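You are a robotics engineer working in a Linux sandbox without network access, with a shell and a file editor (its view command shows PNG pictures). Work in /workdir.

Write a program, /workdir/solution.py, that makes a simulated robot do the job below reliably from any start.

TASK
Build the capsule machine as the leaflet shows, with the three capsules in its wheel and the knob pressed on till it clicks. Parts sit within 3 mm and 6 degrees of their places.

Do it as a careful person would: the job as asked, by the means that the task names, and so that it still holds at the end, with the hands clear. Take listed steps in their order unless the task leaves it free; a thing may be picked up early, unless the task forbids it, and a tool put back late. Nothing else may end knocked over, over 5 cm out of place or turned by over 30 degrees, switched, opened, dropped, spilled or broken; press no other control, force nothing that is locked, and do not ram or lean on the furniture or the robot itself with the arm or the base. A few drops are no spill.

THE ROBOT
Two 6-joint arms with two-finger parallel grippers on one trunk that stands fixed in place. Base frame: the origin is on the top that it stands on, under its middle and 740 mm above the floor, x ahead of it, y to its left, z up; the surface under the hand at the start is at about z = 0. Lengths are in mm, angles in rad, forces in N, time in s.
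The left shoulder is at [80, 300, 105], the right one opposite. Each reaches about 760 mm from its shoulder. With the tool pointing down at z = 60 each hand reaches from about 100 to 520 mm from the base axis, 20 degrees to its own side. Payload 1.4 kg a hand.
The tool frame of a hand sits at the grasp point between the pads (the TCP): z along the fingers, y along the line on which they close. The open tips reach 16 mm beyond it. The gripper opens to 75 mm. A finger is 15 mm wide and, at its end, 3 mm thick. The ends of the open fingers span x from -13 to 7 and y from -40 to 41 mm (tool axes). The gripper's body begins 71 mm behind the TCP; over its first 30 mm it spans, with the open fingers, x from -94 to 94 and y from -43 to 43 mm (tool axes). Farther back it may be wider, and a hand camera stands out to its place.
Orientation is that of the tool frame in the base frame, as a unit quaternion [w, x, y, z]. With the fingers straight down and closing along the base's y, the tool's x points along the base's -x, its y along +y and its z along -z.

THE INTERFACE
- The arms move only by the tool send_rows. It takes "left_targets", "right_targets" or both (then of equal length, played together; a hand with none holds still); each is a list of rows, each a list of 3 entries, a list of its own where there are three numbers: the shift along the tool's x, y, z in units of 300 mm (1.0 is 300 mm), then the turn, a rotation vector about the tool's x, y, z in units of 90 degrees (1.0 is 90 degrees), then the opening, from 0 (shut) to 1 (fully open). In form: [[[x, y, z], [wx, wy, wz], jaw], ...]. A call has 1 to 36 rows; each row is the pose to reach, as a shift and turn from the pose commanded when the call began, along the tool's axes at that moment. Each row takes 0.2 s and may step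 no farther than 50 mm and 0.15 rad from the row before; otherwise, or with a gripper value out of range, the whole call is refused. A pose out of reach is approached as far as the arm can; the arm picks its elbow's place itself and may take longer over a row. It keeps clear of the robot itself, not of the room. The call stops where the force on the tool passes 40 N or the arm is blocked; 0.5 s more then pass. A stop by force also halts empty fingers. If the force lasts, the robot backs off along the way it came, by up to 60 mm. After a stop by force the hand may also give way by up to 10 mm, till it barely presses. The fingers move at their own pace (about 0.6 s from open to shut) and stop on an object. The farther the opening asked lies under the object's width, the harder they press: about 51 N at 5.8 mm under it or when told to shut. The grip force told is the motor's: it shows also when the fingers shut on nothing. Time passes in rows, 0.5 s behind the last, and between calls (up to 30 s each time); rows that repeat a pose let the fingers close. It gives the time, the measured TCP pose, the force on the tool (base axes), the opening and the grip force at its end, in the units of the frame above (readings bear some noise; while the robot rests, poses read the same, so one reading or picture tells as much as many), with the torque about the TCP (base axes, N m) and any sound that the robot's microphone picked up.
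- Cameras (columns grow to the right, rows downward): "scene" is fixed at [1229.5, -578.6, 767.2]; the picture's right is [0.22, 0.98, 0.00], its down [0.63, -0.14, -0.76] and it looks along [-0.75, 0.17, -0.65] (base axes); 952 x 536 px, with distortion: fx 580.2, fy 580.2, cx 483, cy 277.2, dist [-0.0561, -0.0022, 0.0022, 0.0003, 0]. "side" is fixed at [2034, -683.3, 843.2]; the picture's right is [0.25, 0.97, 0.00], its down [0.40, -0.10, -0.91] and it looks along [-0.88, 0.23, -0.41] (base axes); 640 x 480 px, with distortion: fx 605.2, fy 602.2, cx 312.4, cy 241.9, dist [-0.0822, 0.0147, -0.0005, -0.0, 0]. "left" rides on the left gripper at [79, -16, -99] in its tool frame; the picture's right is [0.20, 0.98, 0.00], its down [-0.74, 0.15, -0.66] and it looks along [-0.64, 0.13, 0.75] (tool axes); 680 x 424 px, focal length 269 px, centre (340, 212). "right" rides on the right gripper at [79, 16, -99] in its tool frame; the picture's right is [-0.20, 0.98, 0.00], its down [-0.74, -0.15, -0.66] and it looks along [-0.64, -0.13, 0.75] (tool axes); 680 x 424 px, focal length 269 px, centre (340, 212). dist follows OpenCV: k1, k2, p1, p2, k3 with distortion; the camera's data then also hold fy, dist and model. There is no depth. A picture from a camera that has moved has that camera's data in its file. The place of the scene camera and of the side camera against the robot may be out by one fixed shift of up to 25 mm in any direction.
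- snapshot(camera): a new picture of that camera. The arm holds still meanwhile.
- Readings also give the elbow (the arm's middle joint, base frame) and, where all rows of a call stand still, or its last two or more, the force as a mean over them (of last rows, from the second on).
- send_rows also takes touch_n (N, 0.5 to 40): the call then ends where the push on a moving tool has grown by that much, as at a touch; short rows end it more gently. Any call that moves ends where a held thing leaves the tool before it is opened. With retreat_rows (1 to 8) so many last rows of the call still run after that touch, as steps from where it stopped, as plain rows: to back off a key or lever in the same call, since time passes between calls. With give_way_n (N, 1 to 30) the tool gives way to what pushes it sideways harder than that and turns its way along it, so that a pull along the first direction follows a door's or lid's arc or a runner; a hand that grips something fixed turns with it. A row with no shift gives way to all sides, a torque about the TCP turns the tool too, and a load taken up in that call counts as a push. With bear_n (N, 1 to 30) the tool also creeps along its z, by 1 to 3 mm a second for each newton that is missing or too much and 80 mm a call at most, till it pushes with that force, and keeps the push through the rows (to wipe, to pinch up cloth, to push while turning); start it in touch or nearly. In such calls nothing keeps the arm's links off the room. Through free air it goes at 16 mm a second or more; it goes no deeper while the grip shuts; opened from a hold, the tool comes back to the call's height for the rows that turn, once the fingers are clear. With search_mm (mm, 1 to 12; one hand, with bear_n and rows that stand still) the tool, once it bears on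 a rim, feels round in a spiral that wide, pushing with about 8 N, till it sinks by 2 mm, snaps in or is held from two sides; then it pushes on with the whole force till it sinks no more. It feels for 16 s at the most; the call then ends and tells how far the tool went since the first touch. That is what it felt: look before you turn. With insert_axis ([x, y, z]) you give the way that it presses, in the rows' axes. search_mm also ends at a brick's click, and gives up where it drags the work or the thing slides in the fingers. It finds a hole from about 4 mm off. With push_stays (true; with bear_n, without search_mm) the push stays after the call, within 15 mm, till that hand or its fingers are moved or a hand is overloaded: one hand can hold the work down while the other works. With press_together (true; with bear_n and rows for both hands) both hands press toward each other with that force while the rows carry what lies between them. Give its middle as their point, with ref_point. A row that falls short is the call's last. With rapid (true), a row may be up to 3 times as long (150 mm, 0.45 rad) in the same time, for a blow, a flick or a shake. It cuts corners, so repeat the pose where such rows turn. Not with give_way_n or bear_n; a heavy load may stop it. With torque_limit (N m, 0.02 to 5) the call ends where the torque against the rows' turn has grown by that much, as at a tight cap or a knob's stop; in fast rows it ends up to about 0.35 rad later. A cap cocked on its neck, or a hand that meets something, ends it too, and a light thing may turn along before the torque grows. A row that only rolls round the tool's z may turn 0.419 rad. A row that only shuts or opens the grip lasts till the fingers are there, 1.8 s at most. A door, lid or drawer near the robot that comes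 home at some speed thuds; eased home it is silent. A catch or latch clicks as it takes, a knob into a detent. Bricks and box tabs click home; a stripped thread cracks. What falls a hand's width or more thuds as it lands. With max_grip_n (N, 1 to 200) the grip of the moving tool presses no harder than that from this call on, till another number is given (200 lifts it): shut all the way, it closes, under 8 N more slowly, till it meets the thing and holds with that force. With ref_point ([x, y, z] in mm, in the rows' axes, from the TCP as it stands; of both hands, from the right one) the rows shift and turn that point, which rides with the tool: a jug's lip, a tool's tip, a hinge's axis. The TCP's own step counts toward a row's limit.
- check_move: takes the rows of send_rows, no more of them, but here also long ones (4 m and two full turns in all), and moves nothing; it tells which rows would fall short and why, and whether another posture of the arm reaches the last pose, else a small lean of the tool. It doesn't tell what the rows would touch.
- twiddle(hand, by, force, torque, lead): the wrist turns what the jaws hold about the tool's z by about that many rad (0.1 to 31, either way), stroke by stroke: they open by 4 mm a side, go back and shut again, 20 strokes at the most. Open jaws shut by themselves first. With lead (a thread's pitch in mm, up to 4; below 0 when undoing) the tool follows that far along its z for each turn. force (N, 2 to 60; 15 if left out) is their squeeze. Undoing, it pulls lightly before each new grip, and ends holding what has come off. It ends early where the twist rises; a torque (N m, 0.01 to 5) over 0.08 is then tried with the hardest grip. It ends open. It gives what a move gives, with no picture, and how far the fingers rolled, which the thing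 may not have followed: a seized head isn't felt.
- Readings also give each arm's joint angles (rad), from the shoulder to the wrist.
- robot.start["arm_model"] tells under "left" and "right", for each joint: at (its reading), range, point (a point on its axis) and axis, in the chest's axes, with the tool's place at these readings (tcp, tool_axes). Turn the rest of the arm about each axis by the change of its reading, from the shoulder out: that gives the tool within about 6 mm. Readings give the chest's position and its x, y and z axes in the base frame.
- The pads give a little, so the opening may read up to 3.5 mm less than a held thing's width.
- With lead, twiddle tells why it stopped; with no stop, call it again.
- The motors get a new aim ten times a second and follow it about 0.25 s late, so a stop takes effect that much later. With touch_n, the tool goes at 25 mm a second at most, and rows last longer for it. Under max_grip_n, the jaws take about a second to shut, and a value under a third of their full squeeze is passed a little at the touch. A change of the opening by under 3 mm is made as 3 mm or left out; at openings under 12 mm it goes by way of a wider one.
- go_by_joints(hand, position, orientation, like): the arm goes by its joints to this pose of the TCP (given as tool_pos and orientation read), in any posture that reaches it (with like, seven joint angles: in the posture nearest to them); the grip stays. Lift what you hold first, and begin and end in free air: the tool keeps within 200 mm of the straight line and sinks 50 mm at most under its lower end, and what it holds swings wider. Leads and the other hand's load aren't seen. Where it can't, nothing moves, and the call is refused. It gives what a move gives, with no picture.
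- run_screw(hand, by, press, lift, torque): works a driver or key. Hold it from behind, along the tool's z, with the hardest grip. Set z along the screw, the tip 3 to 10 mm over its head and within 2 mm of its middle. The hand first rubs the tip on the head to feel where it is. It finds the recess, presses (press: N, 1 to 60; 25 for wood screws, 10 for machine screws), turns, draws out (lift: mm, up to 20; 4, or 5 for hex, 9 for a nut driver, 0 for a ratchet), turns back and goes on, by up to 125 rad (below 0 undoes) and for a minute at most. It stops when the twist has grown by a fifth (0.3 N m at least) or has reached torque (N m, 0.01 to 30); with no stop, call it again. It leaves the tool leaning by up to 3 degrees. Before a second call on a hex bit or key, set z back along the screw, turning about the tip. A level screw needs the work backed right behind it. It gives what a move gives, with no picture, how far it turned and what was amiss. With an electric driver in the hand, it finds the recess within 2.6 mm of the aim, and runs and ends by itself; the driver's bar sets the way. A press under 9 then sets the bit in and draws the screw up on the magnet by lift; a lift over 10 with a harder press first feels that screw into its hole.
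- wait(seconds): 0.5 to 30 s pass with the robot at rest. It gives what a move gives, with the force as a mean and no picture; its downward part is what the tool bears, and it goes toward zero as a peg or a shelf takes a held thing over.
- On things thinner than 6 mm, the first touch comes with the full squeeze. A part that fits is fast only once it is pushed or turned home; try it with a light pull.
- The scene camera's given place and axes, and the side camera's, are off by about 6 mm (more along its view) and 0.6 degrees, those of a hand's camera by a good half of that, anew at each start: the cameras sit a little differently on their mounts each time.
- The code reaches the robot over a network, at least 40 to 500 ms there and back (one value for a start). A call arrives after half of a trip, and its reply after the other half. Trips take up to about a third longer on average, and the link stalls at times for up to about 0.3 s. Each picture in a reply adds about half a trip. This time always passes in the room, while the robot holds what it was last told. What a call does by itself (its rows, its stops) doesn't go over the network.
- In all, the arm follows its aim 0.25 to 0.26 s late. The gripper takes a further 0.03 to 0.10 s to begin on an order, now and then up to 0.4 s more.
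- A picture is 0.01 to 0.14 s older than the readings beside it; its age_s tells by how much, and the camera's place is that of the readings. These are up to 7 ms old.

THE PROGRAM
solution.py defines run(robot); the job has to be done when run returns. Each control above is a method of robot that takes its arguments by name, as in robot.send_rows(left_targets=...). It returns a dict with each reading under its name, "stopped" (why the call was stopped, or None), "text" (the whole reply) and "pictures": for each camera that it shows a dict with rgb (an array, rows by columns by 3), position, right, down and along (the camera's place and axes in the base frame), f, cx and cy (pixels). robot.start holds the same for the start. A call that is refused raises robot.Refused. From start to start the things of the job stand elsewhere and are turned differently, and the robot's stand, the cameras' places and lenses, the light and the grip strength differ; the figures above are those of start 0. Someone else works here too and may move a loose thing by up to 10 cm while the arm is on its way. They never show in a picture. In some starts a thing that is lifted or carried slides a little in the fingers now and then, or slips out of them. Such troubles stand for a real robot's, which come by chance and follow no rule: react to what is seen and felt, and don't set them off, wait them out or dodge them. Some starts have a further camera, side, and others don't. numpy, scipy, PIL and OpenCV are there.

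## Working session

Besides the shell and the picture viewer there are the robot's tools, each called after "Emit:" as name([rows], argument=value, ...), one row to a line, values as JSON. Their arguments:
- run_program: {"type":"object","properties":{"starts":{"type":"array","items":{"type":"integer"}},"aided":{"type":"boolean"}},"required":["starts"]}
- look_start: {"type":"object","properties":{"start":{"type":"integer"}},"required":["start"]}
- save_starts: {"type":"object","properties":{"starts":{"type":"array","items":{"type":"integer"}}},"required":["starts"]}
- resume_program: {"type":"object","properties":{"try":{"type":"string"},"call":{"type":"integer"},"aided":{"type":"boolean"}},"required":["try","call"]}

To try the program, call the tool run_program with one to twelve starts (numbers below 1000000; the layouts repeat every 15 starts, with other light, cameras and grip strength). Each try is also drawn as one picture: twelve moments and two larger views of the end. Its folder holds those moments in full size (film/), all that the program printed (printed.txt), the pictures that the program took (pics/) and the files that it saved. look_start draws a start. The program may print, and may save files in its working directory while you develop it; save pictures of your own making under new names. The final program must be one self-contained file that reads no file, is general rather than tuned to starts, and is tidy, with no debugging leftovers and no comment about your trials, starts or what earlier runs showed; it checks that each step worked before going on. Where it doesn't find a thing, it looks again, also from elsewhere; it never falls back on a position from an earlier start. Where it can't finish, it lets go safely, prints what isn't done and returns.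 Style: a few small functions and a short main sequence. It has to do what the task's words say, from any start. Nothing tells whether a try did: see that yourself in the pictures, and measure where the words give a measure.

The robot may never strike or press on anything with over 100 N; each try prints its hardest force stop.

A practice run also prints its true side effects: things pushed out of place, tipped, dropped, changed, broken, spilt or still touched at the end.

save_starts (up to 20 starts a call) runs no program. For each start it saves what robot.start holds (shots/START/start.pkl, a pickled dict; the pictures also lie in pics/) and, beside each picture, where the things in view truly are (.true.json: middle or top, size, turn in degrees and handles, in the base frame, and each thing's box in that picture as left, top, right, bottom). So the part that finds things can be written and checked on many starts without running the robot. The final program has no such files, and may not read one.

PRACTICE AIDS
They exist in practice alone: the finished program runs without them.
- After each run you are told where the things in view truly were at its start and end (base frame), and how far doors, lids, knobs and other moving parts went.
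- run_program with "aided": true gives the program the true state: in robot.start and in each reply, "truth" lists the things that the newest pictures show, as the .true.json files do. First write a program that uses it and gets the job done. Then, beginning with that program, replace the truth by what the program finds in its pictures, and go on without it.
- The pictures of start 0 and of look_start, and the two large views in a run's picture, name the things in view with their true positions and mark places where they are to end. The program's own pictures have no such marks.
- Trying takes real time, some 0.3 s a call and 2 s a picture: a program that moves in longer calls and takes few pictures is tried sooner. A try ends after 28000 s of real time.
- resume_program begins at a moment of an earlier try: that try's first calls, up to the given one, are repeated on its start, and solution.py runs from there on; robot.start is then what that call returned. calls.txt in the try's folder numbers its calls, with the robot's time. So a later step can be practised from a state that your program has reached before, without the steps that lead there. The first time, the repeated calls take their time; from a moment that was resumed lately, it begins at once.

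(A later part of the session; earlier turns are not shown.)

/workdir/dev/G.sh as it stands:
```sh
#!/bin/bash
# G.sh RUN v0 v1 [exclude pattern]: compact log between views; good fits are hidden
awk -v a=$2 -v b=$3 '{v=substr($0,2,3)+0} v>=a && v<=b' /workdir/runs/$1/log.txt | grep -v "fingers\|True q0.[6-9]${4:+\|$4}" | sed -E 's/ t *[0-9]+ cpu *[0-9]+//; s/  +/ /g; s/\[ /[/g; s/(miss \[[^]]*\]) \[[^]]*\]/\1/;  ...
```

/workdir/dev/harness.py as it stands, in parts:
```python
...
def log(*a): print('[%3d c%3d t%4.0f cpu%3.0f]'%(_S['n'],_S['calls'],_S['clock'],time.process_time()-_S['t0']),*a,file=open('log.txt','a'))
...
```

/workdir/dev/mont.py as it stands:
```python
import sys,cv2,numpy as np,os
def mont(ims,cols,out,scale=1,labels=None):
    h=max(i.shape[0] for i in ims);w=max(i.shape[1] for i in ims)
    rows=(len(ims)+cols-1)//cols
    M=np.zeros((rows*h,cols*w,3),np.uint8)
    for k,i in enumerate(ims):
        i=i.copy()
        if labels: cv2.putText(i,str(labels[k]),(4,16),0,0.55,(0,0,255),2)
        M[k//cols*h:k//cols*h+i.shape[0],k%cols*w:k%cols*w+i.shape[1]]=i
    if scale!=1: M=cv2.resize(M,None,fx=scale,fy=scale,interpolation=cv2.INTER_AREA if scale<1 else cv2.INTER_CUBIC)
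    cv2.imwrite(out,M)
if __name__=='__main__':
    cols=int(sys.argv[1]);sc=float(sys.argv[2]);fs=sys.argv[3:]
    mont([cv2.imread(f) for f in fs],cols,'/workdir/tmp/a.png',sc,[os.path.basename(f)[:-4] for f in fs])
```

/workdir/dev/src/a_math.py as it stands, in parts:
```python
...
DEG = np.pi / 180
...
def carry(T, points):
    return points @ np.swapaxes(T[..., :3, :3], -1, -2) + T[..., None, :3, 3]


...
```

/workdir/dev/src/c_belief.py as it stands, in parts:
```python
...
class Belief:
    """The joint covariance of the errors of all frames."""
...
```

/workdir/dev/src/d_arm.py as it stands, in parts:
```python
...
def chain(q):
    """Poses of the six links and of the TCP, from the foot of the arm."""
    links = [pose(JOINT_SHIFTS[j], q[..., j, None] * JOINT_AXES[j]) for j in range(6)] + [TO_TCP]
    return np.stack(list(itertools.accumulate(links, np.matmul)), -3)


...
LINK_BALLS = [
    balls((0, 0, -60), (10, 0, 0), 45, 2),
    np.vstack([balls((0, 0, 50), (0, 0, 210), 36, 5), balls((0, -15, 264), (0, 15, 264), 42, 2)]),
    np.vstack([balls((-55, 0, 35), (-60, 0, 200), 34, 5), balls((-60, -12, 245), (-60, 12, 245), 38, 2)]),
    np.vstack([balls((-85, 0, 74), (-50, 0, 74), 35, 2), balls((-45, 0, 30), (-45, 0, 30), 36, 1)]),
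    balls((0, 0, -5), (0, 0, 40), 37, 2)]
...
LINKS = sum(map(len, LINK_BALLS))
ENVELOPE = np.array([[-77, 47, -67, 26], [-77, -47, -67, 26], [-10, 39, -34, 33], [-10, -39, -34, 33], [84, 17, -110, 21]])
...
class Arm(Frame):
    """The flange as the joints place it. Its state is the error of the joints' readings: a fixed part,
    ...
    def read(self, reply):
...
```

View /workdir/tmp/a.png

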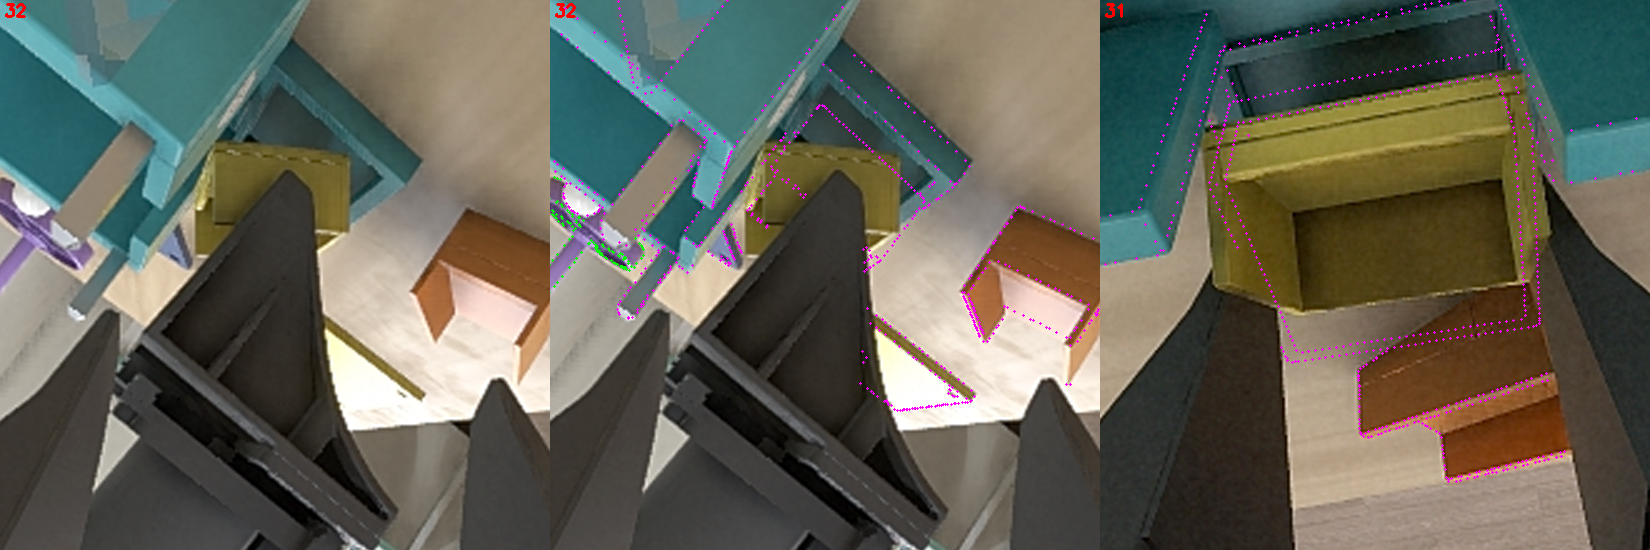

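```bash
cd /workdir && sed -n '/^SLOTS/,$p' dev/src/b_shapes.py | cut -c1-170; cat dev/src/h_design.py; sed -n '/^PINCHES/,$p' dev/src/g_plan.py
```

```text
SLOTS = (-75, -25, 25, 75)


def housing_shape():
    walls = [box(s * 79, s * 63.6, -79, 79, 2, WALL_TOP) for s in (-1, 1)]
    walls += [box(s * 79, s * 26.2, -79, -71.3, 2, WALL_TOP) for s in (-1, 1)]
    walls += [box(-79, 79, 71, 79, 2, WALL_TOP), box(-79, 79, -79, 79, 2, FLOOR_TOP)]
    pegs = [square([(3.9, WALL_TOP), (3.9, 104.5), (2.4, PEG_TOP)], a * PEG, b * PEG) for a, b in CORNERS]
    tray = ('teal', box(-34, 34, -139, -79, 2, 11.8), box(-28, 28, -133.5, -82, TRAY_TOP, 11.81))
    return Shape(*[('teal', w) for w in walls], tray, *[(None, p) for p in pegs])


def plate_holes(outline, thickness):
    return [outline([(4.7, -1), (4.7, thickness + 0.01)], a * PEG, b * PEG) for a, b in CORNERS]


def post_shape():
    corner = np.array([[x, y, z] for gap, z in ((2.4, 0), (2.4, 81.3), (3.6, 84))
                       for x in (gap, 11) for y in (gap, 11)])
    pin = lathe([(3.5, 84), (3.5, 91.4), (1.9, 94)], sides=16)
    grooves = [('shade', carry(about(Z, a), box(-10.9, 10.9, -2.3, 2.3, 0, 81))) for a in QUARTERS[:2]]
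    return Shape(('ivory', square([(6.3, 0), (6.3, 84)])), *[('ivory', carry(about(Z, a), corner)) for a in QUARTERS],
                 ('ivory', pin), *grooves, obstacle=[square([(11, 0), (11, 84)]), pin])


def wheel_shape():
    rim = (lathe([(55.3, 0), (55.3, 21)], sides=40), lathe([(52, -1), (52, 21.01)], sides=40))
    spokes = [carry(about(Z, a + np.pi / 4), box(-53, 53, -1.7, 1.7, 0, 21)) for a in QUARTERS[:2]]
    hub, shaft = lathe([(16, 0), (16, 25)]), lathe([(7.9, 25), (7.9, 115), (5.7, 118)])
    return Shape(('purple', *rim), *[('purple', s) for s in (*spokes, hub, shaft)],
                 obstacle=[rim[0], hub, shaft])


def ramp_shape():
    sides = [prism(s * 22, s * 19.2, [(-34, 0), (-34, 25.4), (34, 39.5), (34, 0)]) for s in (-1, 1)]
    floor = [prism(-22, 22, [(y, 0), (y, z), (-13, 15.5), (-13, 0)]) for y, z in ((-34, 7.4), (34, 23.3))]
    return Shape(*[('orange', s) for s in sides + floor])


def cup_shape():
    walls = [box(s * 27, s * 24.2, -24, 24, 0, 28) for s in (-1, 1)]
    walls += [box(-27, 27, -24, -21.2, 0, 28), box(-27, 27, 21.2, 24, 0, 9), box(-27, 27, -24, 24, 0, 2.5)]
    return Shape(*[('yellow', w) for w in walls])


def finger_shape(side):
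    levels = [(6.5, -5.2, 14.5, 3.1), (9.8, -24.4, -12.4, 4.9), (14.1, -52.1, -58.2, 19.7), (14, -94, -68, 19.7)]
    return Shape(*[('dark', np.array([[x, side * y, z] for x0, x1, z, t in levels[i:i + 2]
                                      for x in (x0, x1) for y in (0, t)])) for i in range(3)])


def leaflet_shape():
    face = prism(-210, 210, [(0, 0), (150, 261), (151, 260.5), (1, 0)])
    steps = [box(-214, 214, 152 * k, 300 - 135 * k, 0, 264 * k + 22) for k in np.arange(12) / 12]
    return Shape(('snow', face), obstacle=steps)


SHAPES = dict(
    housing=housing_shape(), cup=cup_shape(), ramp=ramp_shape(), wheel=wheel_shape(), post=post_shape(),
    deck=Shape(('blue', box(-79, 79, -79, 79, 0, 8), box(-18.8, 18.8, -52.4, -15.5, -1, 8.01), *plate_holes(square, 8)),
               ('blue', lathe([(11.7, 8), (11.7, 25.5), (11, 28)]))),
    lid=Shape(('yellow', box(-79, 79, -79, 79, 0, 7), lathe([(8.9, -1), (8.9, 7.01)]), *plate_holes(lathe, 7)),
              ('yellow', lathe([(15.8, 7), (15.8, 17)]), lathe([(8.9, 6), (8.9, 17.01)]))),
    knob=Shape(('red', lathe([(19.2, 0), (19.2, 18.6), (16.5, 21.6)]))),
    capsule=Shape(('white', lathe([(16 * np.sin(a), 15 - 16 * np.cos(a)) for a in np.linspace(0.35, 3, 12)]))),
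    pane=Shape(('glass', box(-61, 61, -1.5, 1.5, 0, 83))),
    rack=Shape(('board', box(-75, 75, -92, 92, 0, 18), *[box(-62.5, 62.5, y - 2.5, y + 2.5, 10, 18.01) for y in SLOTS])),
    leaflet=leaflet_shape(),
    mast=Shape((None, lathe([(50, 0), (50, 40)])), (None, lathe([(45, 40), (28, 70), (24, 100)])),
               *[(None, lathe([(26, z), (26, z + 50)], 24 - 0.38 * z)) for z in range(100, 650, 50)]),
    foot=Shape((None, box(-37, 37, -102, 102, -105, -83)), (None, lathe([(45, -105), (45, -15)]))),
    palm=Shape(('dark', box(-94, 14, -58, 58, -100, -67))))
FINGERS = [finger_shape(1), finger_shape(-1)]


# ---------------------------------------------------------------- the machine

def leaflet_steps(housing):
    """The seats of the parts, step by step."""
    def seat(kind, x, y, z, entry, yaw=0, drops=(0,)):
        return Seat(kind, housing, about(Z, yaw * DEG, (x, y, z)), entry, drops)

    sides = [(0, -PEG, 0), (PEG, 0, 90), (0, PEG, 0), (-PEG, 0, 90)]
    return [[seat('cup', 0, -107, TRAY_TOP, 7)],
            [seat('ramp', 0, -45, FLOOR_TOP, 9)],
            [seat('deck', 0, 0, WALL_TOP, PEG_TOP - WALL_TOP)],
            [seat('wheel', 0, 0, DECK_TOP, 20)],
            [seat('capsule', x * POCKET, y * POCKET, DECK_TOP, 21, 0, (20, 30, 40)) for x, y in ((0, 1), (-1, 0), (1, 0))],
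            [seat('post', a * PEG, b * PEG, DECK_TOP, PEG_TOP - DECK_TOP) for a, b in CORNERS],
            [seat('pane', x, y, DECK_TOP, 84, yaw, (0, 14, 28)) for x, y, yaw in sides],
            [seat('lid', 0, 0, POST_TOP, 34)],
            [seat('knob', 0, 0, POST_TOP + 20, 15)]]
PINCHES = dict(
    cup=Pinch([0], [21], 8, QUARTERS[1::2], 54, 73, 25),
    ramp=Pinch([0], [20], 6, QUARTERS[1::2], 44, 64),
    deck=Pinch([0], [19], 6, ALL_ROUND, 23.4, 50, weight=1.7),
    wheel=Pinch([0], [104, 90], 0, ALL_ROUND, 15.8, 45, weight=0.6),
    capsule=Pinch([0], [14.5], 9, ALL_ROUND, 32, 56, 20),
    post=Pinch([0], [57, 45, 33, 21], 9, QUARTERS, 22, 44),
    pane=Pinch([0, -20, 20, -40, 40], [66, 54, 42, 30], 0, QUARTERS[::2], 3, 22),
    lid=Pinch([0], [14], 8.5, ALL_ROUND, 31.6, 54, weight=1.9),
    knob=Pinch([0], [13], 8, ALL_ROUND, 38.4, 62))
Seat = namedtuple('Seat', 'kind frame place entry drops', defaults=[(0,)])
Plan = namedtuple('Plan', 'merit arm body grip seat goal')


def symmetries(kind):
    return about(Z, np.arange(0, 360, PERIOD.get(kind, 360) or 15) * DEG)


@functools.cache
def grips(kind):
    """Poses of the tool that can hold a thing, in the thing's frame, and their merits."""
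    pinch = PINCHES[kind]
    x, z, yaw, tilt = mesh(pinch.xs, pinch.zs, pinch.yaws, np.arange(-88, 89, 8) * DEG).T
    raised = 2 * np.abs(np.sin(2 * tilt)) * (kind == 'lid')
    tools = about(Z, yaw, np.c_[x, 0 * x, z + raised]) @ about(Y, np.pi - tilt) @ up(-pinch.pad)
    hand = hand_balls(pinch.opening, 1)
    points = carry(tools, hand[:, :3]).reshape(-1, 3)
    gap = gaps(points, np.tile(hand[:, 3] + 6 * (hand[:, 2] < -60), len(tools)), [(SHAPES[kind], np.eye(4))])
    free = gap.reshape(len(tools), -1).min(1) > 0
    return tools[free], (-3 * tilt ** 2 - 0.04 * (pinch.zs[0] - z) - 0.08 * np.abs(x))[free]


def stand_off(shape, T, grip):
    """How far the open hand must rise from a grip to be clear above a thing that lies at T."""
    return carry(T, shape.bounds.corners)[:, 2].max() - (T @ grip)[..., 2, 3] + 28


def ease(scene, arm, body, tools, rise, opening):
    """How freely the arm holds a thing at these poses of the tool and rises from them; -inf if it cannot."""
    flat = tools.reshape(-1, 4, 4)
    _, first, back = np.unique(flat.reshape(-1, 16).round(2) + 0.0, axis=0, return_index=True, return_inverse=True)
    heights = np.outer(np.broadcast_to(rise, tools.shape[:-2]).ravel()[first], [0, 0.4, 1, 1]) + [0, 0, 0, 40]
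    q, higher = np.split(arm.solve(up(heights) @ flat[first, None]), [3], axis=1)
    room, gap = slack(q).min(1), np.zeros(len(q))
    able = (room > 0.02) & (slack(q[:, 0]) > 0.05)
    if able.any():
        gap[able] = clearance(scene, arm, q[able], opening, [body, scene.other(arm)], floor=-10).min(1)
    merit = 40 * np.minimum(room, 0.25) + 1.2 * np.minimum(gap, 14) - 2 * np.abs(q[:, 0, 4]) - 2 * (arm.side < 0)
    merit -= 12 * np.maximum(0.95 - q[..., 2].min(1), 0) + 1.5 * np.maximum(8 - gap, 0) + 150 * np.maximum(0.1 - room, 0)
    merit -= np.clip(2 - 30 * slack(higher[:, 0]), 0, 5)
    return np.where(gap > 2, merit, -np.inf)[back.ravel()].reshape(tools.shape[:-2])


def takes(scene, arm, body, T):
    """The merit of each grip for taking up a thing that lies at T; one that was tried there before counts less."""
    tools, merit = grips(body.kind)
    for tried in body.tried:
        merit = merit - 10 * np.exp(-norm(twist(inv(tried) @ T @ tools) / spread(40, 30), axis=1) ** 2)
    return merit + ease(scene, arm, body, T @ tools, stand_off(body.shape, T, tools) - 10, PINCHES[body.kind].opening)


def puts(scene, arm, body, seat, tools):
    """For each grip: the merit of putting a thing on a seat, and the thing's pose there at which it is let go."""
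    goals = seat.place @ up(np.array(seat.drops))[:, None] @ symmetries(body.kind)
    rise = np.maximum(seat.entry + 6 - np.array(seat.drops), 24)[:, None]
    merit = ease(scene, arm, body, seat.frame.world @ goals @ tools[:, None, None], rise, PINCHES[body.kind].width + 8)
    merit = (merit - 0.25 * np.array(seat.drops)[:, None]).reshape(len(tools), -1)
    return merit.max(1), goals.reshape(-1, 4, 4)[merit.argmax(1)]


def best_plan(arm, body, seat, tools, take, put):
    k = (take + put[0]).argmax()
    return Plan(take[k] + put[0][k], arm, body, tools[k], seat, put[1][k])


def free_spots(scene, body):
    """Seats on which a thing can be put down for a while."""
    if body.kind == 'pane':
        slots = [pose((0, y, 10)) for y in SLOTS]
        return [Seat('pane', scene.rack, T, 9) for T in slots if all(
            norm((scene.rack.world @ T - p.world)[:3, 3]) > 20 for p in scene.all('pane'))]
    spots = carry(TABLE, mesh(np.arange(-430, 510, 25), np.arange(-120, 300 - body.shape.bounds.half[0], 25), [0]))
    spots = spots[norm(spots, axis=1) > 220]
    room = gaps(spots + 5 * Z, norm(body.shape.skin[:, :2], axis=1).max() + 8, scene.obstacles(body))
    cost = np.abs(norm(spots - [60, -300, 0], axis=1) - 400) + 0.15 * norm(spots - body.world[:3, 3], axis=1)
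    cost, seats = np.where(room > 0, cost - 4 * room, np.inf), []
    while len(seats) < 24 and np.isfinite(cost.min()):
        seats.append(spots[cost.argmin()])
        cost[norm(spots - seats[-1], axis=1) < 70] = np.inf
    yaws = [0] if len(PINCHES[body.kind].yaws) > 4 else np.arange(0, PERIOD.get(body.kind, 360), 30) * DEG
    stances = [*about(Z, yaws), *(about(Z, QUARTERS) @ LYING_POST if body.fallen and body.kind == 'post' else [])]
    return [Seat(body.kind, scene.table, pose(spot) @ stance, 10) for spot in seats for stance in stances]


def plan_move(scene, bodies, seats):
    """The next move toward filling the seats: to the hardest of them, or to a spot for a new grip."""
    arms, tools = list(scene.arms.values()), grips(seats[0].kind)[0]
    onward = [(arm, seat, puts(scene, arm, bodies[0], seat, tools)) for arm in arms for seat in seats]
    holders = [arm for arm in arms if arm.held]
    if holders:
        starts = [(arm, arm.held, inv(arm.held.local)[None], np.full(1, 30)) for arm in holders]
        plans = [best_plan(arm, body, seat, grip, take, puts(scene, arm, body, seat, grip))
                 for arm, body, grip, take in starts for seat in seats]
    else:
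        starts = [(arm, body, tools, takes(scene, arm, body, body.world)) for arm in arms for body in bodies]
        plans = [best_plan(arm, body, seat, tools, take, put)
                 for arm, body, _, take in starts for same, seat, put in onward if same is arm]
    each = [max((p for p in plans if p.seat is seat), key=lambda p: p.merit) for seat in seats]
    direct = min(each, key=lambda p: (p.merit < 24, abs(p.merit - 24)))
    if direct.merit >= 24:
        return direct
    plans = [direct]
    arm, body, grip, take = max(starts, key=lambda start: start[3].max())
    for spot in free_spots(scene, body):
        if len(plans) > 6 and max(plan.merit for plan in plans) > 24:
            break
        first = best_plan(arm, body, spot, grip, take, puts(scene, arm, body, spot, grip))
        if first.merit > 0:
            again = {a: takes(scene, a, body, spot.frame.world @ spot.place) for a in arms}
            second = max((again[a] + put[0]).max() for a, _, put in onward)
            plans.append(first._replace(merit=min(first.merit, second - 10) + 0.1 * first.merit - 4))
    best = max(plans, key=lambda p: p.merit)
    if not np.isfinite(best.merit):
        body.found = body.parent is not None
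        raise Trouble(f'no grip brings the {body.kind} to its place')
    return best


def awkward(scene, body, steps):
    """Whether a loose thing will be hard to take once the steps before its own are done."""
    scene.foreseen = list(itertools.takewhile(lambda seat: seat.kind != body.kind, itertools.chain(*steps)))
    merit = max(takes(scene, arm, body, body.world).max() for arm in scene.arms.values())
    scene.foreseen = []
    return merit < 12


def drags(scene, arm, body, things):
    """Clear ways along the table that bring a thing nearer to the arm, as motions, and their merits."""
    foot, spot = arm.foot.local[:3, 3] * [1, 1, 0], body.world[:3, 3] * [1, 1, 0]
    far, t = norm(spot - foot), np.linspace(0, 1, 14)
    ends = np.arange(430, min(far - 30, 610), 25)
    end, aside, bulge = mesh(ends, np.arange(-7, 8) * 0.06, np.arange(-2, 3) * 0.07).T[..., None]
    shifts = ((far - end) * t)[..., None] * unit(foot - spot)
    ways = about(Z, aside * t + bulge * np.sin(np.pi * t), foot) @ pose(shifts - foot)
    skin = carry(ways, carry(body.world, body.shape.skin))
    room = gaps(skin.reshape(-1, 3), 0, things).reshape(skin.shape[:3]).min(2)
    room = np.minimum(room, inside_table(carry(ways, spot[None])[..., 0, :]) - 35)
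    merit = 0.4 * room[:, -1] - (0.1 * np.maximum(end - 480, 0) + 6 * np.abs(aside) + 20 * np.abs(bulge))[:, 0]
    clear = room[:, 1:].min(1) > 6
    return ways[clear], (merit + np.minimum(room.min(1), 15))[clear]


def plan_rake(scene, arm, wheel, body):
    """A grip on the wheel, and the poses through which one of its pockets draws a thing nearer."""
    tools = inv(wheel.local)[None] if arm.held else grips('wheel')[0]
    take = np.zeros(1) if arm.held else takes(scene, arm, wheel, wheel.world) + 60 * tools[:, 2, 2]
    things, sole, plans = scene.obstacles(wheel, body), wheel.shape.skin[wheel.shape.skin[:, 2] == 0], []
    ways, worth = drags(scene, arm, body, things)
    covers = about(Z, ALL_ROUND, body.world[:3, 3] * [1, 1, 0]) @ pose((-POCKET, 0, 8 if body.kind == 'lid' else 11))
    for cover in covers if len(ways) else []:
        turned = cover @ symmetries('wheel')
        merit = take[:, None] + ease(scene, arm, wheel, turned @ tools[:, None], 30, 16)
        k, j = np.unravel_index(merit.argmax(), merit.shape)
        if np.isfinite(merit[k, j]):
            paths = ways @ turned[j]
            q = arm.solve(paths @ tools[k])
            room = gaps(carry(paths, sole).reshape(-1, 3), 0, things).reshape(len(paths), -1).min(1)
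            score = np.where((room > 3) & (slack(q).min(1) > 0.05), worth + np.minimum(room, 12), -np.inf)
            for i in np.argsort(-score)[:min(20, np.isfinite(score).sum())]:
                gap = clearance(scene, arm, q[i], 16, [wheel, body, scene.other(arm)], floor=-10).min()
                if gap > 3:
                    plans.append(Plan(merit[k, j] + score[i] + min(gap, 14), arm, wheel, tools[k], None, paths[i]))
    return max(plans, key=lambda plan: plan.merit, default=None)
```

```bash
cd /workdir && for x in "153 677 680 682" "159 710" "70 803" "162 443 514 516 525"; do python dev/near.py 030_start$x; done; grep -h "said.*out of reach" runs/030*/log.txt | sed -E 's/t +[0-9]+ cpu.*can: //; s/\(row.*short//' | cut -c1-70; sed -n 1,100p dev/src/d_arm.py | sed -n '/^def balls/,$p'; sed -n '/def outline/,$p' dev/src/d_arm.py
```

```text
677 right [ -2. -35. 136.  29. -10. -12.] other 67 79 | wheel fing48 17 @[ 5. 27. 14.]; capsule0 fing48 11 @[ 5. 27. 14.]; capsule1 fing82 23 @[ -4. -27.  14.]; capsule2 fing48 10 @[ 5. 27. 14.]
680 right [ 77.  -0. 101.  51.   3.   2.] other 30 16 | 
682 right [77. -0. 99. 52.  3.  2.] other 32 16 | 
710 right [ 3.  5. 82. 78. 20. 46.] other 78 48 | post0 fing80 23 @[  5. -27.  14.]
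803 right [ 6. 21. 62. 81. 21. 50.] other 92 48 | 
443 left [ -74.   19.   63.   42.   -3. -112.] other 69 80 | 
514 right [ 72.  -6. 108.  58.   2.  11.] other 51 16 | 
516 right [ 72.  -6. 108.  58.   2.  11.] other 51 16 | 
525 right [ 72.  -6. 109.  57.   2.  11.] other 48 16 | post0 fing48 24 @[ 5. 27. 14.]
[207 c677 t1158 cpu113]    said ['right hand out of reach, approached 
[207 c680 t1161 cpu113]    said ['right hand out of reach, approached 
[207 c682 t1164 cpu113]    said ['left hand out of reach, approached a
[212 c710 row 9  by 4.0 mm and 0.035 rad)']
[142 c443 row 7  by 21.0 mm and 0.035 rad)']
[161 c514 row 1  by 7.0 mm and 0.035 rad)']
[161 c516 row 2  by 6.0 mm and 0.017 rad)']
[161 c518 row 2  by 12.0 mm and 0.017 rad)']
[161 c520 row 1  by 4.0 mm and 0.0 rad)']
[161 c522 row 1  by 4.0 mm and 0.0 rad)']
[162 c525 row 2  by 8.0 mm and 0.017 rad)']
[236 c803 t1196 cpu141]    said ['right hand out of reach, approached 
def balls(a, b, radius, count):
    return np.c_[np.linspace(a, b, count), np.full(count, radius)]


LINK_BALLS = [
    balls((0, 0, -60), (10, 0, 0), 45, 2),
    np.vstack([balls((0, 0, 50), (0, 0, 210), 36, 5), balls((0, -15, 264), (0, 15, 264), 42, 2)]),
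    np.vstack([balls((-55, 0, 35), (-60, 0, 200), 34, 5), balls((-60, -12, 245), (-60, 12, 245), 38, 2)]),
    np.vstack([balls((-85, 0, 74), (-50, 0, 74), 35, 2), balls((-45, 0, 30), (-45, 0, 30), 36, 1)]),
    balls((0, 0, -5), (0, 0, 40), 37, 2)]
PALM_BALLS = np.vstack([np.c_[mesh(np.linspace(-82, 2, 5), (-32, -11, 11, 32), [-85]), np.full(20, 17)],
                        balls((-10, 0, -132), (60, 11, -108), 9, 6), balls((81, 15, -102), (81, 15, -102), 17, 1)])
FINGER_BALLS = np.vstack([balls((x0 - t, t, z), (x1 + t, t, z), t, n) for x0, x1, z, t, n in (
    (6.5, -6, 14, 1.6, 3), (7.5, -11, 6, 2, 3), (9, -17, -2, 2.5, 4), (10, -25, -12, 3, 4), (11, -32, -23, 4.5, 4),
    (12, -40, -35, 6.5, 4), (14, -52, -50, 9, 4), (15, -94, -70, 10, 6))])
LINKS = sum(map(len, LINK_BALLS))
ENVELOPE = np.array([[-77, 47, -67, 26], [-77, -47, -67, 26], [-10, 39, -34, 33], [-10, -39, -34, 33], [84, 17, -110, 21]])
TRUNK = np.vstack([balls((0, 0, 0), (0, 0, 30), 57, 2), balls((-5, 0, 100), (-195, 0, 600), 22, 18)] + [
    part for y in (-300, 300) for part in (balls((48, y, 0), (48, y, 71), 74, 3), balls((60, y, 110), (60, y, 135), 40, 2))])


def hand_balls(opening, side):
    finger = FINGER_BALLS + [0, opening / 2, 0, 0]
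    return np.vstack([PALM_BALLS * [1, side, 1, 1], finger, finger * [1, -1, 1, 1]])


class Arm(Frame):
    """The flange as the joints place it. Its state is the error of the joints' readings: a fixed part,
    a part that grows with the load, and a part that changes as the joints move."""

    def __init__(self, belief, hand):
        self.hand, self.side = hand, 1 if hand == 'right' else -1
        self.home = pose((60, -300 * self.side, 105))
        self.foot = Frame(belief, None, self.home, spread([7, 7, 3], 0.5))
        super().__init__(belief, self.foot, sigma=JOINT_DOUBT.ravel())
        self.tool = Frame(belief, self, sigma=spread(3, 1))
        self.eye = Frame(belief, self.tool)
        self.fingers = [Body(belief, 'finger', shape) for shape in FINGERS]
        self.errors, self.q, self.held = np.zeros((3, 6)), np.zeros(6), None
        self.command, self.jaw, self.claims = None, 75, []
        self.way, self.sag, self.extra = np.zeros((3, 6))
        self.band = np.array([0.3, 0.15, 0.85, 0.8, 0.55, 0.5]) * DEG

    def outline(self, links=None, opening=None, load=None):
        """Balls (centres, radii) that cover the links, the hand and its load, in this order."""
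        links = self.links(self.q) if links is None else links
        hand = hand_balls(self.opening if opening is None else opening, self.side)
        if load:
            hand = np.vstack([hand, np.pad(carry(load.local, load.shape.skin), ((0, 0), (0, 1)))])
        sets = LINK_BALLS + [hand]
        centres = [carry(links[..., j, :, :], part[:, :3]) for j, part in zip((0, 1, 2, 3, 4, 6), sets)]
        return np.concatenate(centres, -2), np.vstack(sets)[:, 3]
```

```bash
cd /workdir && bash dev/G.sh 030_start153 41 50 "view\|None" | head -40; cat dev/src/c_belief.py | sed -n '/^class Frame/,$p'
```

```text
41,130 GRASP off -0.6 -0.3 1.1 0.3 -0.1 0.1 -> -1.3 0.1 1.3 0 -0.1 0.1
41,131 move r 45 to [196 -392 70] miss [-2.1 1.8 -3 ] F [0 1 -2]
42,134 move r 261 to [399 -236 111] miss [-2 -3.1 -1.9] F [-4 -1 -2]
43,136 move l 48 to [343 -99 140] miss [0 0.3 -2.2] F [0 0 2]
46,139 WATCH ramp -2.9 4.0 76.1 0.1 0 -0.9 | m9 
46,140 move r 5 to [400 -236 111] miss [0.6 0.4 0.4] F [-3 0 -2]
46,141 move r 59 to [399 -236 51] miss [0.9 0.6 0.6] F [-1 -1 2]
48,143 lid True q0.52 n41 s0.1 | -0.8 0 -0.1 0 0.1 0
48,143 ramp True q0.26 n48 s1.3 | 0.2 0.3 0.1 -0.1 0.1 -0.1
48,143 WATCH ramp 0.2 -1.4 17.6 -0.3 0 0.5 | m9 
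48,144 move r 4 to [400 -236 48] miss [-0.1 -1 0.5] F [-1 -1 1]
48,145 move r 3 to [400 -236 46] miss [-0.6 0.1 1 ] F [-1 -1 3]
48,146 move r 3 to [400 -236 45] miss [-0.8 -1.1 1.6] F [-2 -0 4]
48,147 move r 2 to [400 -236 45] miss [-1 -0.1 1.6] F [-3 -2 6]
48,148 move r 2 to [400 -236 45] miss [-0.3 -0.7 1.7] F [-4 -1 7]
48,149 move r 5 to [400 -236 42] miss [-1.3 -0.6 2.8] F [-3 -2 12]
48,150 move r 5 to [400 -236 39] miss [-0.7 -1.2 5.1] F [-4 -1 14]
48,151 move r 5 to [400 -236 40] miss [-1.2 -0.4 4.4] F [-4 -1 16]
48,152 move r 5 to [400 -236 39] miss [-1.7 -0.1 3.6] F [-4 -3 16]
48,153 move r 5 to [400 -236 37] miss [-1.9 -0.6 4.4] F [-4 -3 20]
48,153 SINK ramp 0.8 1.7 7.4 -0.3 0 0 | m9 
50,155 ramp True q0.00 n6 s0 | 0.2 0.5 0 0 0.1 0
50,155 WATCH ramp -0.3 1.5 9.6 -0.5 0.3 -0.1 | m9 
50,156 move r 8 to [399 -238 52] miss [1.2 -0.5 -2.1] F [0 -0 -0]
class Frame:
    """An uncertain pose, relative to a parent frame or to the table."""

    def __init__(self, belief, parent=None, local=np.eye(4), sigma=np.zeros(6)):
        self.belief, self.slot = belief, belief.enrol(self, len(sigma))
        self.put(parent, local, sigma)

    def put(self, parent, local, sigma):
        self.parent, self.local = parent, local
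        self.belief.cov[self.slot] = self.belief.cov[:, self.slot] = 0
        self.loosen(sigma)

    def loosen(self, sigma):
        self.belief.cov[self.slot, self.slot] += np.diag(sigma ** 2)

    def attach(self, parent):
        """Change the parent, keeping the pose and all that is known about it."""
        H, cov = self.jacobian_from(parent), self.belief.cov
        self.parent, self.local = parent, self.seen_from(parent)
        cov[self.slot] = H @ cov
        cov[:, self.slot] = cov @ H.T

    def correct(self, step):
        self.local = self.local @ untwist(step)

    @property
    def world(self):
        return self.parent.world @ self.local if self.parent else self.local

    def seen_from(self, other):
        return inv(other.world) @ self.world if other else self.world

    def basis(self):
        return np.eye(6)

    def jacobian_from(self, other):
        J = np.zeros((6, len(self.belief.cov)))
        if self.parent:
            J = adjoint(inv(self.local)) @ self.parent.jacobian_from(None)
        J[:, self.slot] += self.basis()
        return J - adjoint(other.seen_from(self)) @ other.jacobian_from(None) if other else J


class Body(Frame):
    def __init__(self, belief, kind, shape=None):
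        super().__init__(belief)
        self.kind, self.shape = kind, shape or SHAPES[kind]
        self.found, self.fallen, self.lost_at, self.seat, self.fetches = False, False, None, None, 0
        self.tried = []
        self.free = np.array([1] * 3 + [kind != 'capsule'] * 2 + [kind not in ('capsule', 'knob')])

    @property
    def known(self):
        return self.found and getattr(self.parent, 'known', True)

    def turn(self, symmetry):
        """Go over to other axes in which the body looks the same."""
        A, cov = adjoint(inv(symmetry)), self.belief.cov
        self.local, cov[self.slot] = self.local @ symmetry, A @ cov[self.slot]
        cov[:, self.slot] = cov[:, self.slot] @ A.T

    def leeway(self, T, shift, turn):
        """How far the body can be off when it rests near T; once it has fallen it may lie askew."""
        level = spread([shift, shift, 4 * self.fallen], [6 * self.fallen] * 2 + [turn]).reshape(2, 3)
        return self.free * np.sqrt(level ** 2 @ T[:3, :3] ** 2).ravel()

    def rest(self, T, shift, turn):
        """Take the body to rest on the table near T."""
        if not self.fallen:
            T = about(Z, np.arctan2(T[1, 0], T[0, 0]), T[:3, 3] * [1, 1, 0])
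        self.put(None, T, self.leeway(T, shift, turn))
        self.found = True

    def lose(self):
        self.found, self.fallen, self.lost_at = False, self.kind != 'rack', self.world[:3, 3] * [1, 1, 0]
```

```bash
cd /workdir && for r in runs/026* runs/030*; do echo -n "${r#runs/}: "; grep -h "SINK ramp" -A12 $r/log.txt | grep "SINK ramp\|WATCH ramp" | grep -A1 SINK | grep WATCH | sed -E 's/.*WATCH ramp//; s/\|.*//' | awk '{printf "(%s %s z%s r%s) ",$1,$2,$3,$6}'; echo; done; python dev/show.py 030_start153 3 2.5 48:230,30,220,220 48:230,30,220,220o 47:230,100,220,220o
```

```text
026_start62: (-1.1 -1.2 z-0.5 r-0.2) (-0.0 -0.1 z1.0 r0.3) 
026_start63: (-0.2 0.5 z0.9 r0.0) 
026_start65: (0.6 -0.6 z0.0 r0.1) (1.4 -0.4 z12.9 r0.2) (-0.2 0.1 z0.8 r0.1) 
026_start66: (0.4 -0.8 z0.8 r-0.3) (0.4 -1.7 z11.2 r0.2) (-0.4 0.3 z0.8 r0.1) 
026_start68: (-0.1 0.4 z0.7 r0.1) 
026_start69: (0.1 -0.8 z0.8 r-0.1) (0.2 0.5 z0.9 r0.0) 
026_start70: 
026_start71: (0.1 0.3 z1.4 r0.1) 
030_start152: (-0.7 -0.7 z0.6 r0.2) (-0.2 -0.5 z1.0 r-0.0) 
030_start153: (-0.3 1.5 z9.6 r-0.1) (0.3 1.8 z10.3 r-0.0) (-0.7 1.4 z10.1 r-0.2) (1.0 1.3 z10.2 r-0.3) (0.5 0.7 z10.5 r0.1) (0.3 2.8 z10.7 r-0.2) (0.7 6.4 z2.2 r0.1) (0.2 -2.6 z12.4 r0.0) (0.0 -2.3 z12.6 r0.4) (-0.9 0.6 z0.6 r0.0) 
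030_start158: 
030_start159: (1.5 -0.9 z0.0 r-0.3) (-0.0 0.8 z0.6 r0.0) 
030_start161: (-0.2 -1.3 z2.2 r-0.1) (-0.1 0.3 z1.4 r-0.1) 
030_start162: (-0.5 0.7 z0.9 r-0.2) 
030_start163: (1.4 0.2 z1.7 r0.3) (0.2 1.2 z0.6 r0.2) 
030_start70: (0.2 -0.3 z-0.7 r-0.1) (-0.0 0.2 z0.8 r0.5) 
```

View /workdir/tmp/a.png

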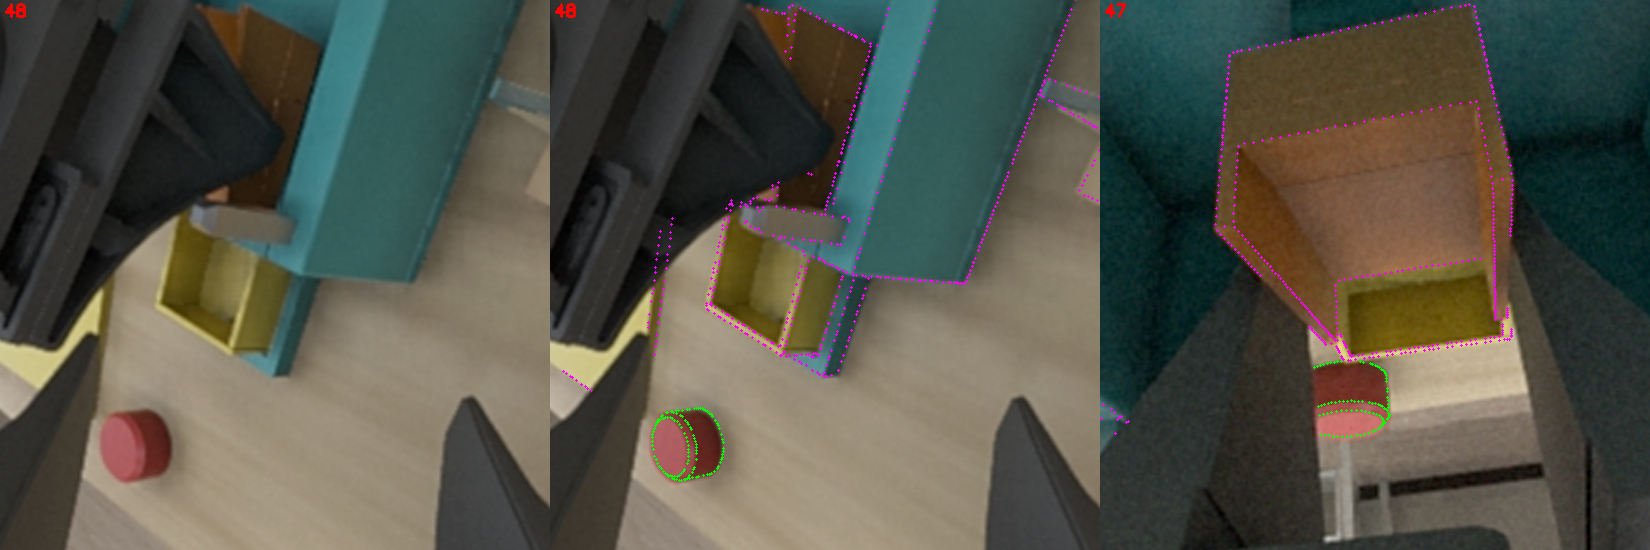

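```bash
cd /workdir && cat > tmp/aa.py <<'E'
exec(open('/workdir/dev/lib.py').read())
import re
B=Belief();A={1:Arm(B,'right'),-1:Arm(B,'left')}
def bl(a,q,extra):
    L=a.home@chain(q);sets=LINK_BALLS+[np.vstack([ENVELOPE*[1,a.side,1,1],extra])]
    return np.vstack([carry(L[j],p[:,:3]) for j,p in zip((0,1,2,3,4,6),sets)]),np.vstack(sets)[:,3]
ex=np.array([[0,0,0,1]])
ok=[]
for run in sorted(glob.glob('runs/026*')+glob.glob('runs/030*')):
    try:P=np.loadtxt(run+'/plays.txt')
    except Exception: continue
    bad={int(m) for m in re.findall(r'c *(\d+) t[^\]]*\] +said.*meet the other',open(run+'/log.txt').read())}
    q={};m=(999,)
    for r in P:
        q[int(r[1])]=r[15:21]*DEG
        if len(q)<2: continue
        (C,R),(O,S)=bl(A[1],q[1],ex),bl(A[-1],q[-1],ex);d=cdist(C,O)-R[:,None]-S;i,j=np.unravel_index(d.argmin(),d.shape)
        if int(r[0]) in bad: print(run[5:],int(r[0]),int(r[1]),round(d.min()),i-LINKS,j-LINKS,'tcp',round(d[-1].min()),d[-1].argmin()-LINKS,round(d[:,-1].min()),d[:,-1].argmin()-LINKS)
        elif not any(abs(r[0]-b)<12 for b in bad): m=min(m,(round(d.min()),int(i-LINKS),int(j-LINKS)))
    ok.append(m)
print(ok)
E
python tmp/aa.py; bash dev/G.sh 030_start159 211 212 "view\|None" | tail -5
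```

```text
[(11, 2, 2), (6, -5, 3), (13, 4, 2), (-6, -5, 4), (-3, 1, 4), (22, 4, 1), (401, -13, -14), (18, 2, 2), (23, 0, 3), (14, 0, 2), (15, 0, 3), (9, 2, 2), (-14, 0, 4), (1, 4, 3), (4, 0, 2), (13, 0, 2)]
212,713 move r 30 to [226 -3 249] miss [0.3 -0.1 2.1] F [-2 -2 -2]
212,714 move l 30 to [413 -196 161] miss [-0.9 0.1 -0.3] F [-0 0 -2]
212,716 move r 535 to [239 -490 475] miss [-3.9 -1.2 1 ] F [0 1 -1]
212,719 move l 597 to [342 363 360] miss [0.1 1 -0.7] F [2 0 2]
212,719 ADVANCE post
```

```bash
cd /workdir && sed -i 's/if int(r\[0\]) in bad/if int(r[0])-1 in bad or int(r[0]) in bad/' tmp/aa.py && python tmp/aa.py | head -14; awk '$1>=709 && $1<=712 {printf "%d %d |",$1,$2; for(i=16;i<=21;i++) printf " %.0f",$i; print ""}' runs/030_start159/plays.txt
```

```text
026_start66 1027 1 26 -13 3 tcp 330 2 61 -13
026_start69 643 1 35 1 -12 tcp 93 -11 232 3
030_start153 678 1 35 -5 -14 tcp 166 -16 223 3
030_start153 681 1 39 -5 -14 tcp 162 -16 221 3
030_start153 683 -1 40 -5 -14 tcp 156 -16 224 3
030_start159 711 1 33 1 -11 tcp 110 -10 215 3
030_start162 444 1 39 -13 4 tcp 317 2 90 -13
030_start162 515 1 46 -5 -14 tcp 171 -14 175 3
030_start162 517 1 45 -5 -14 tcp 171 -14 176 3
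030_start162 519 1 44 -5 -14 tcp 172 -14 177 3
030_start162 521 1 43 -5 -14 tcp 172 -14 177 3
030_start162 523 1 43 -5 -14 tcp 173 -14 177 3
030_start162 526 1 41 -5 -14 tcp 175 -14 177 3
030_start70 804 1 45 1 -12 tcp 115 -10 227 3
711 1 | 58 -2 88 67 -11 -32
```

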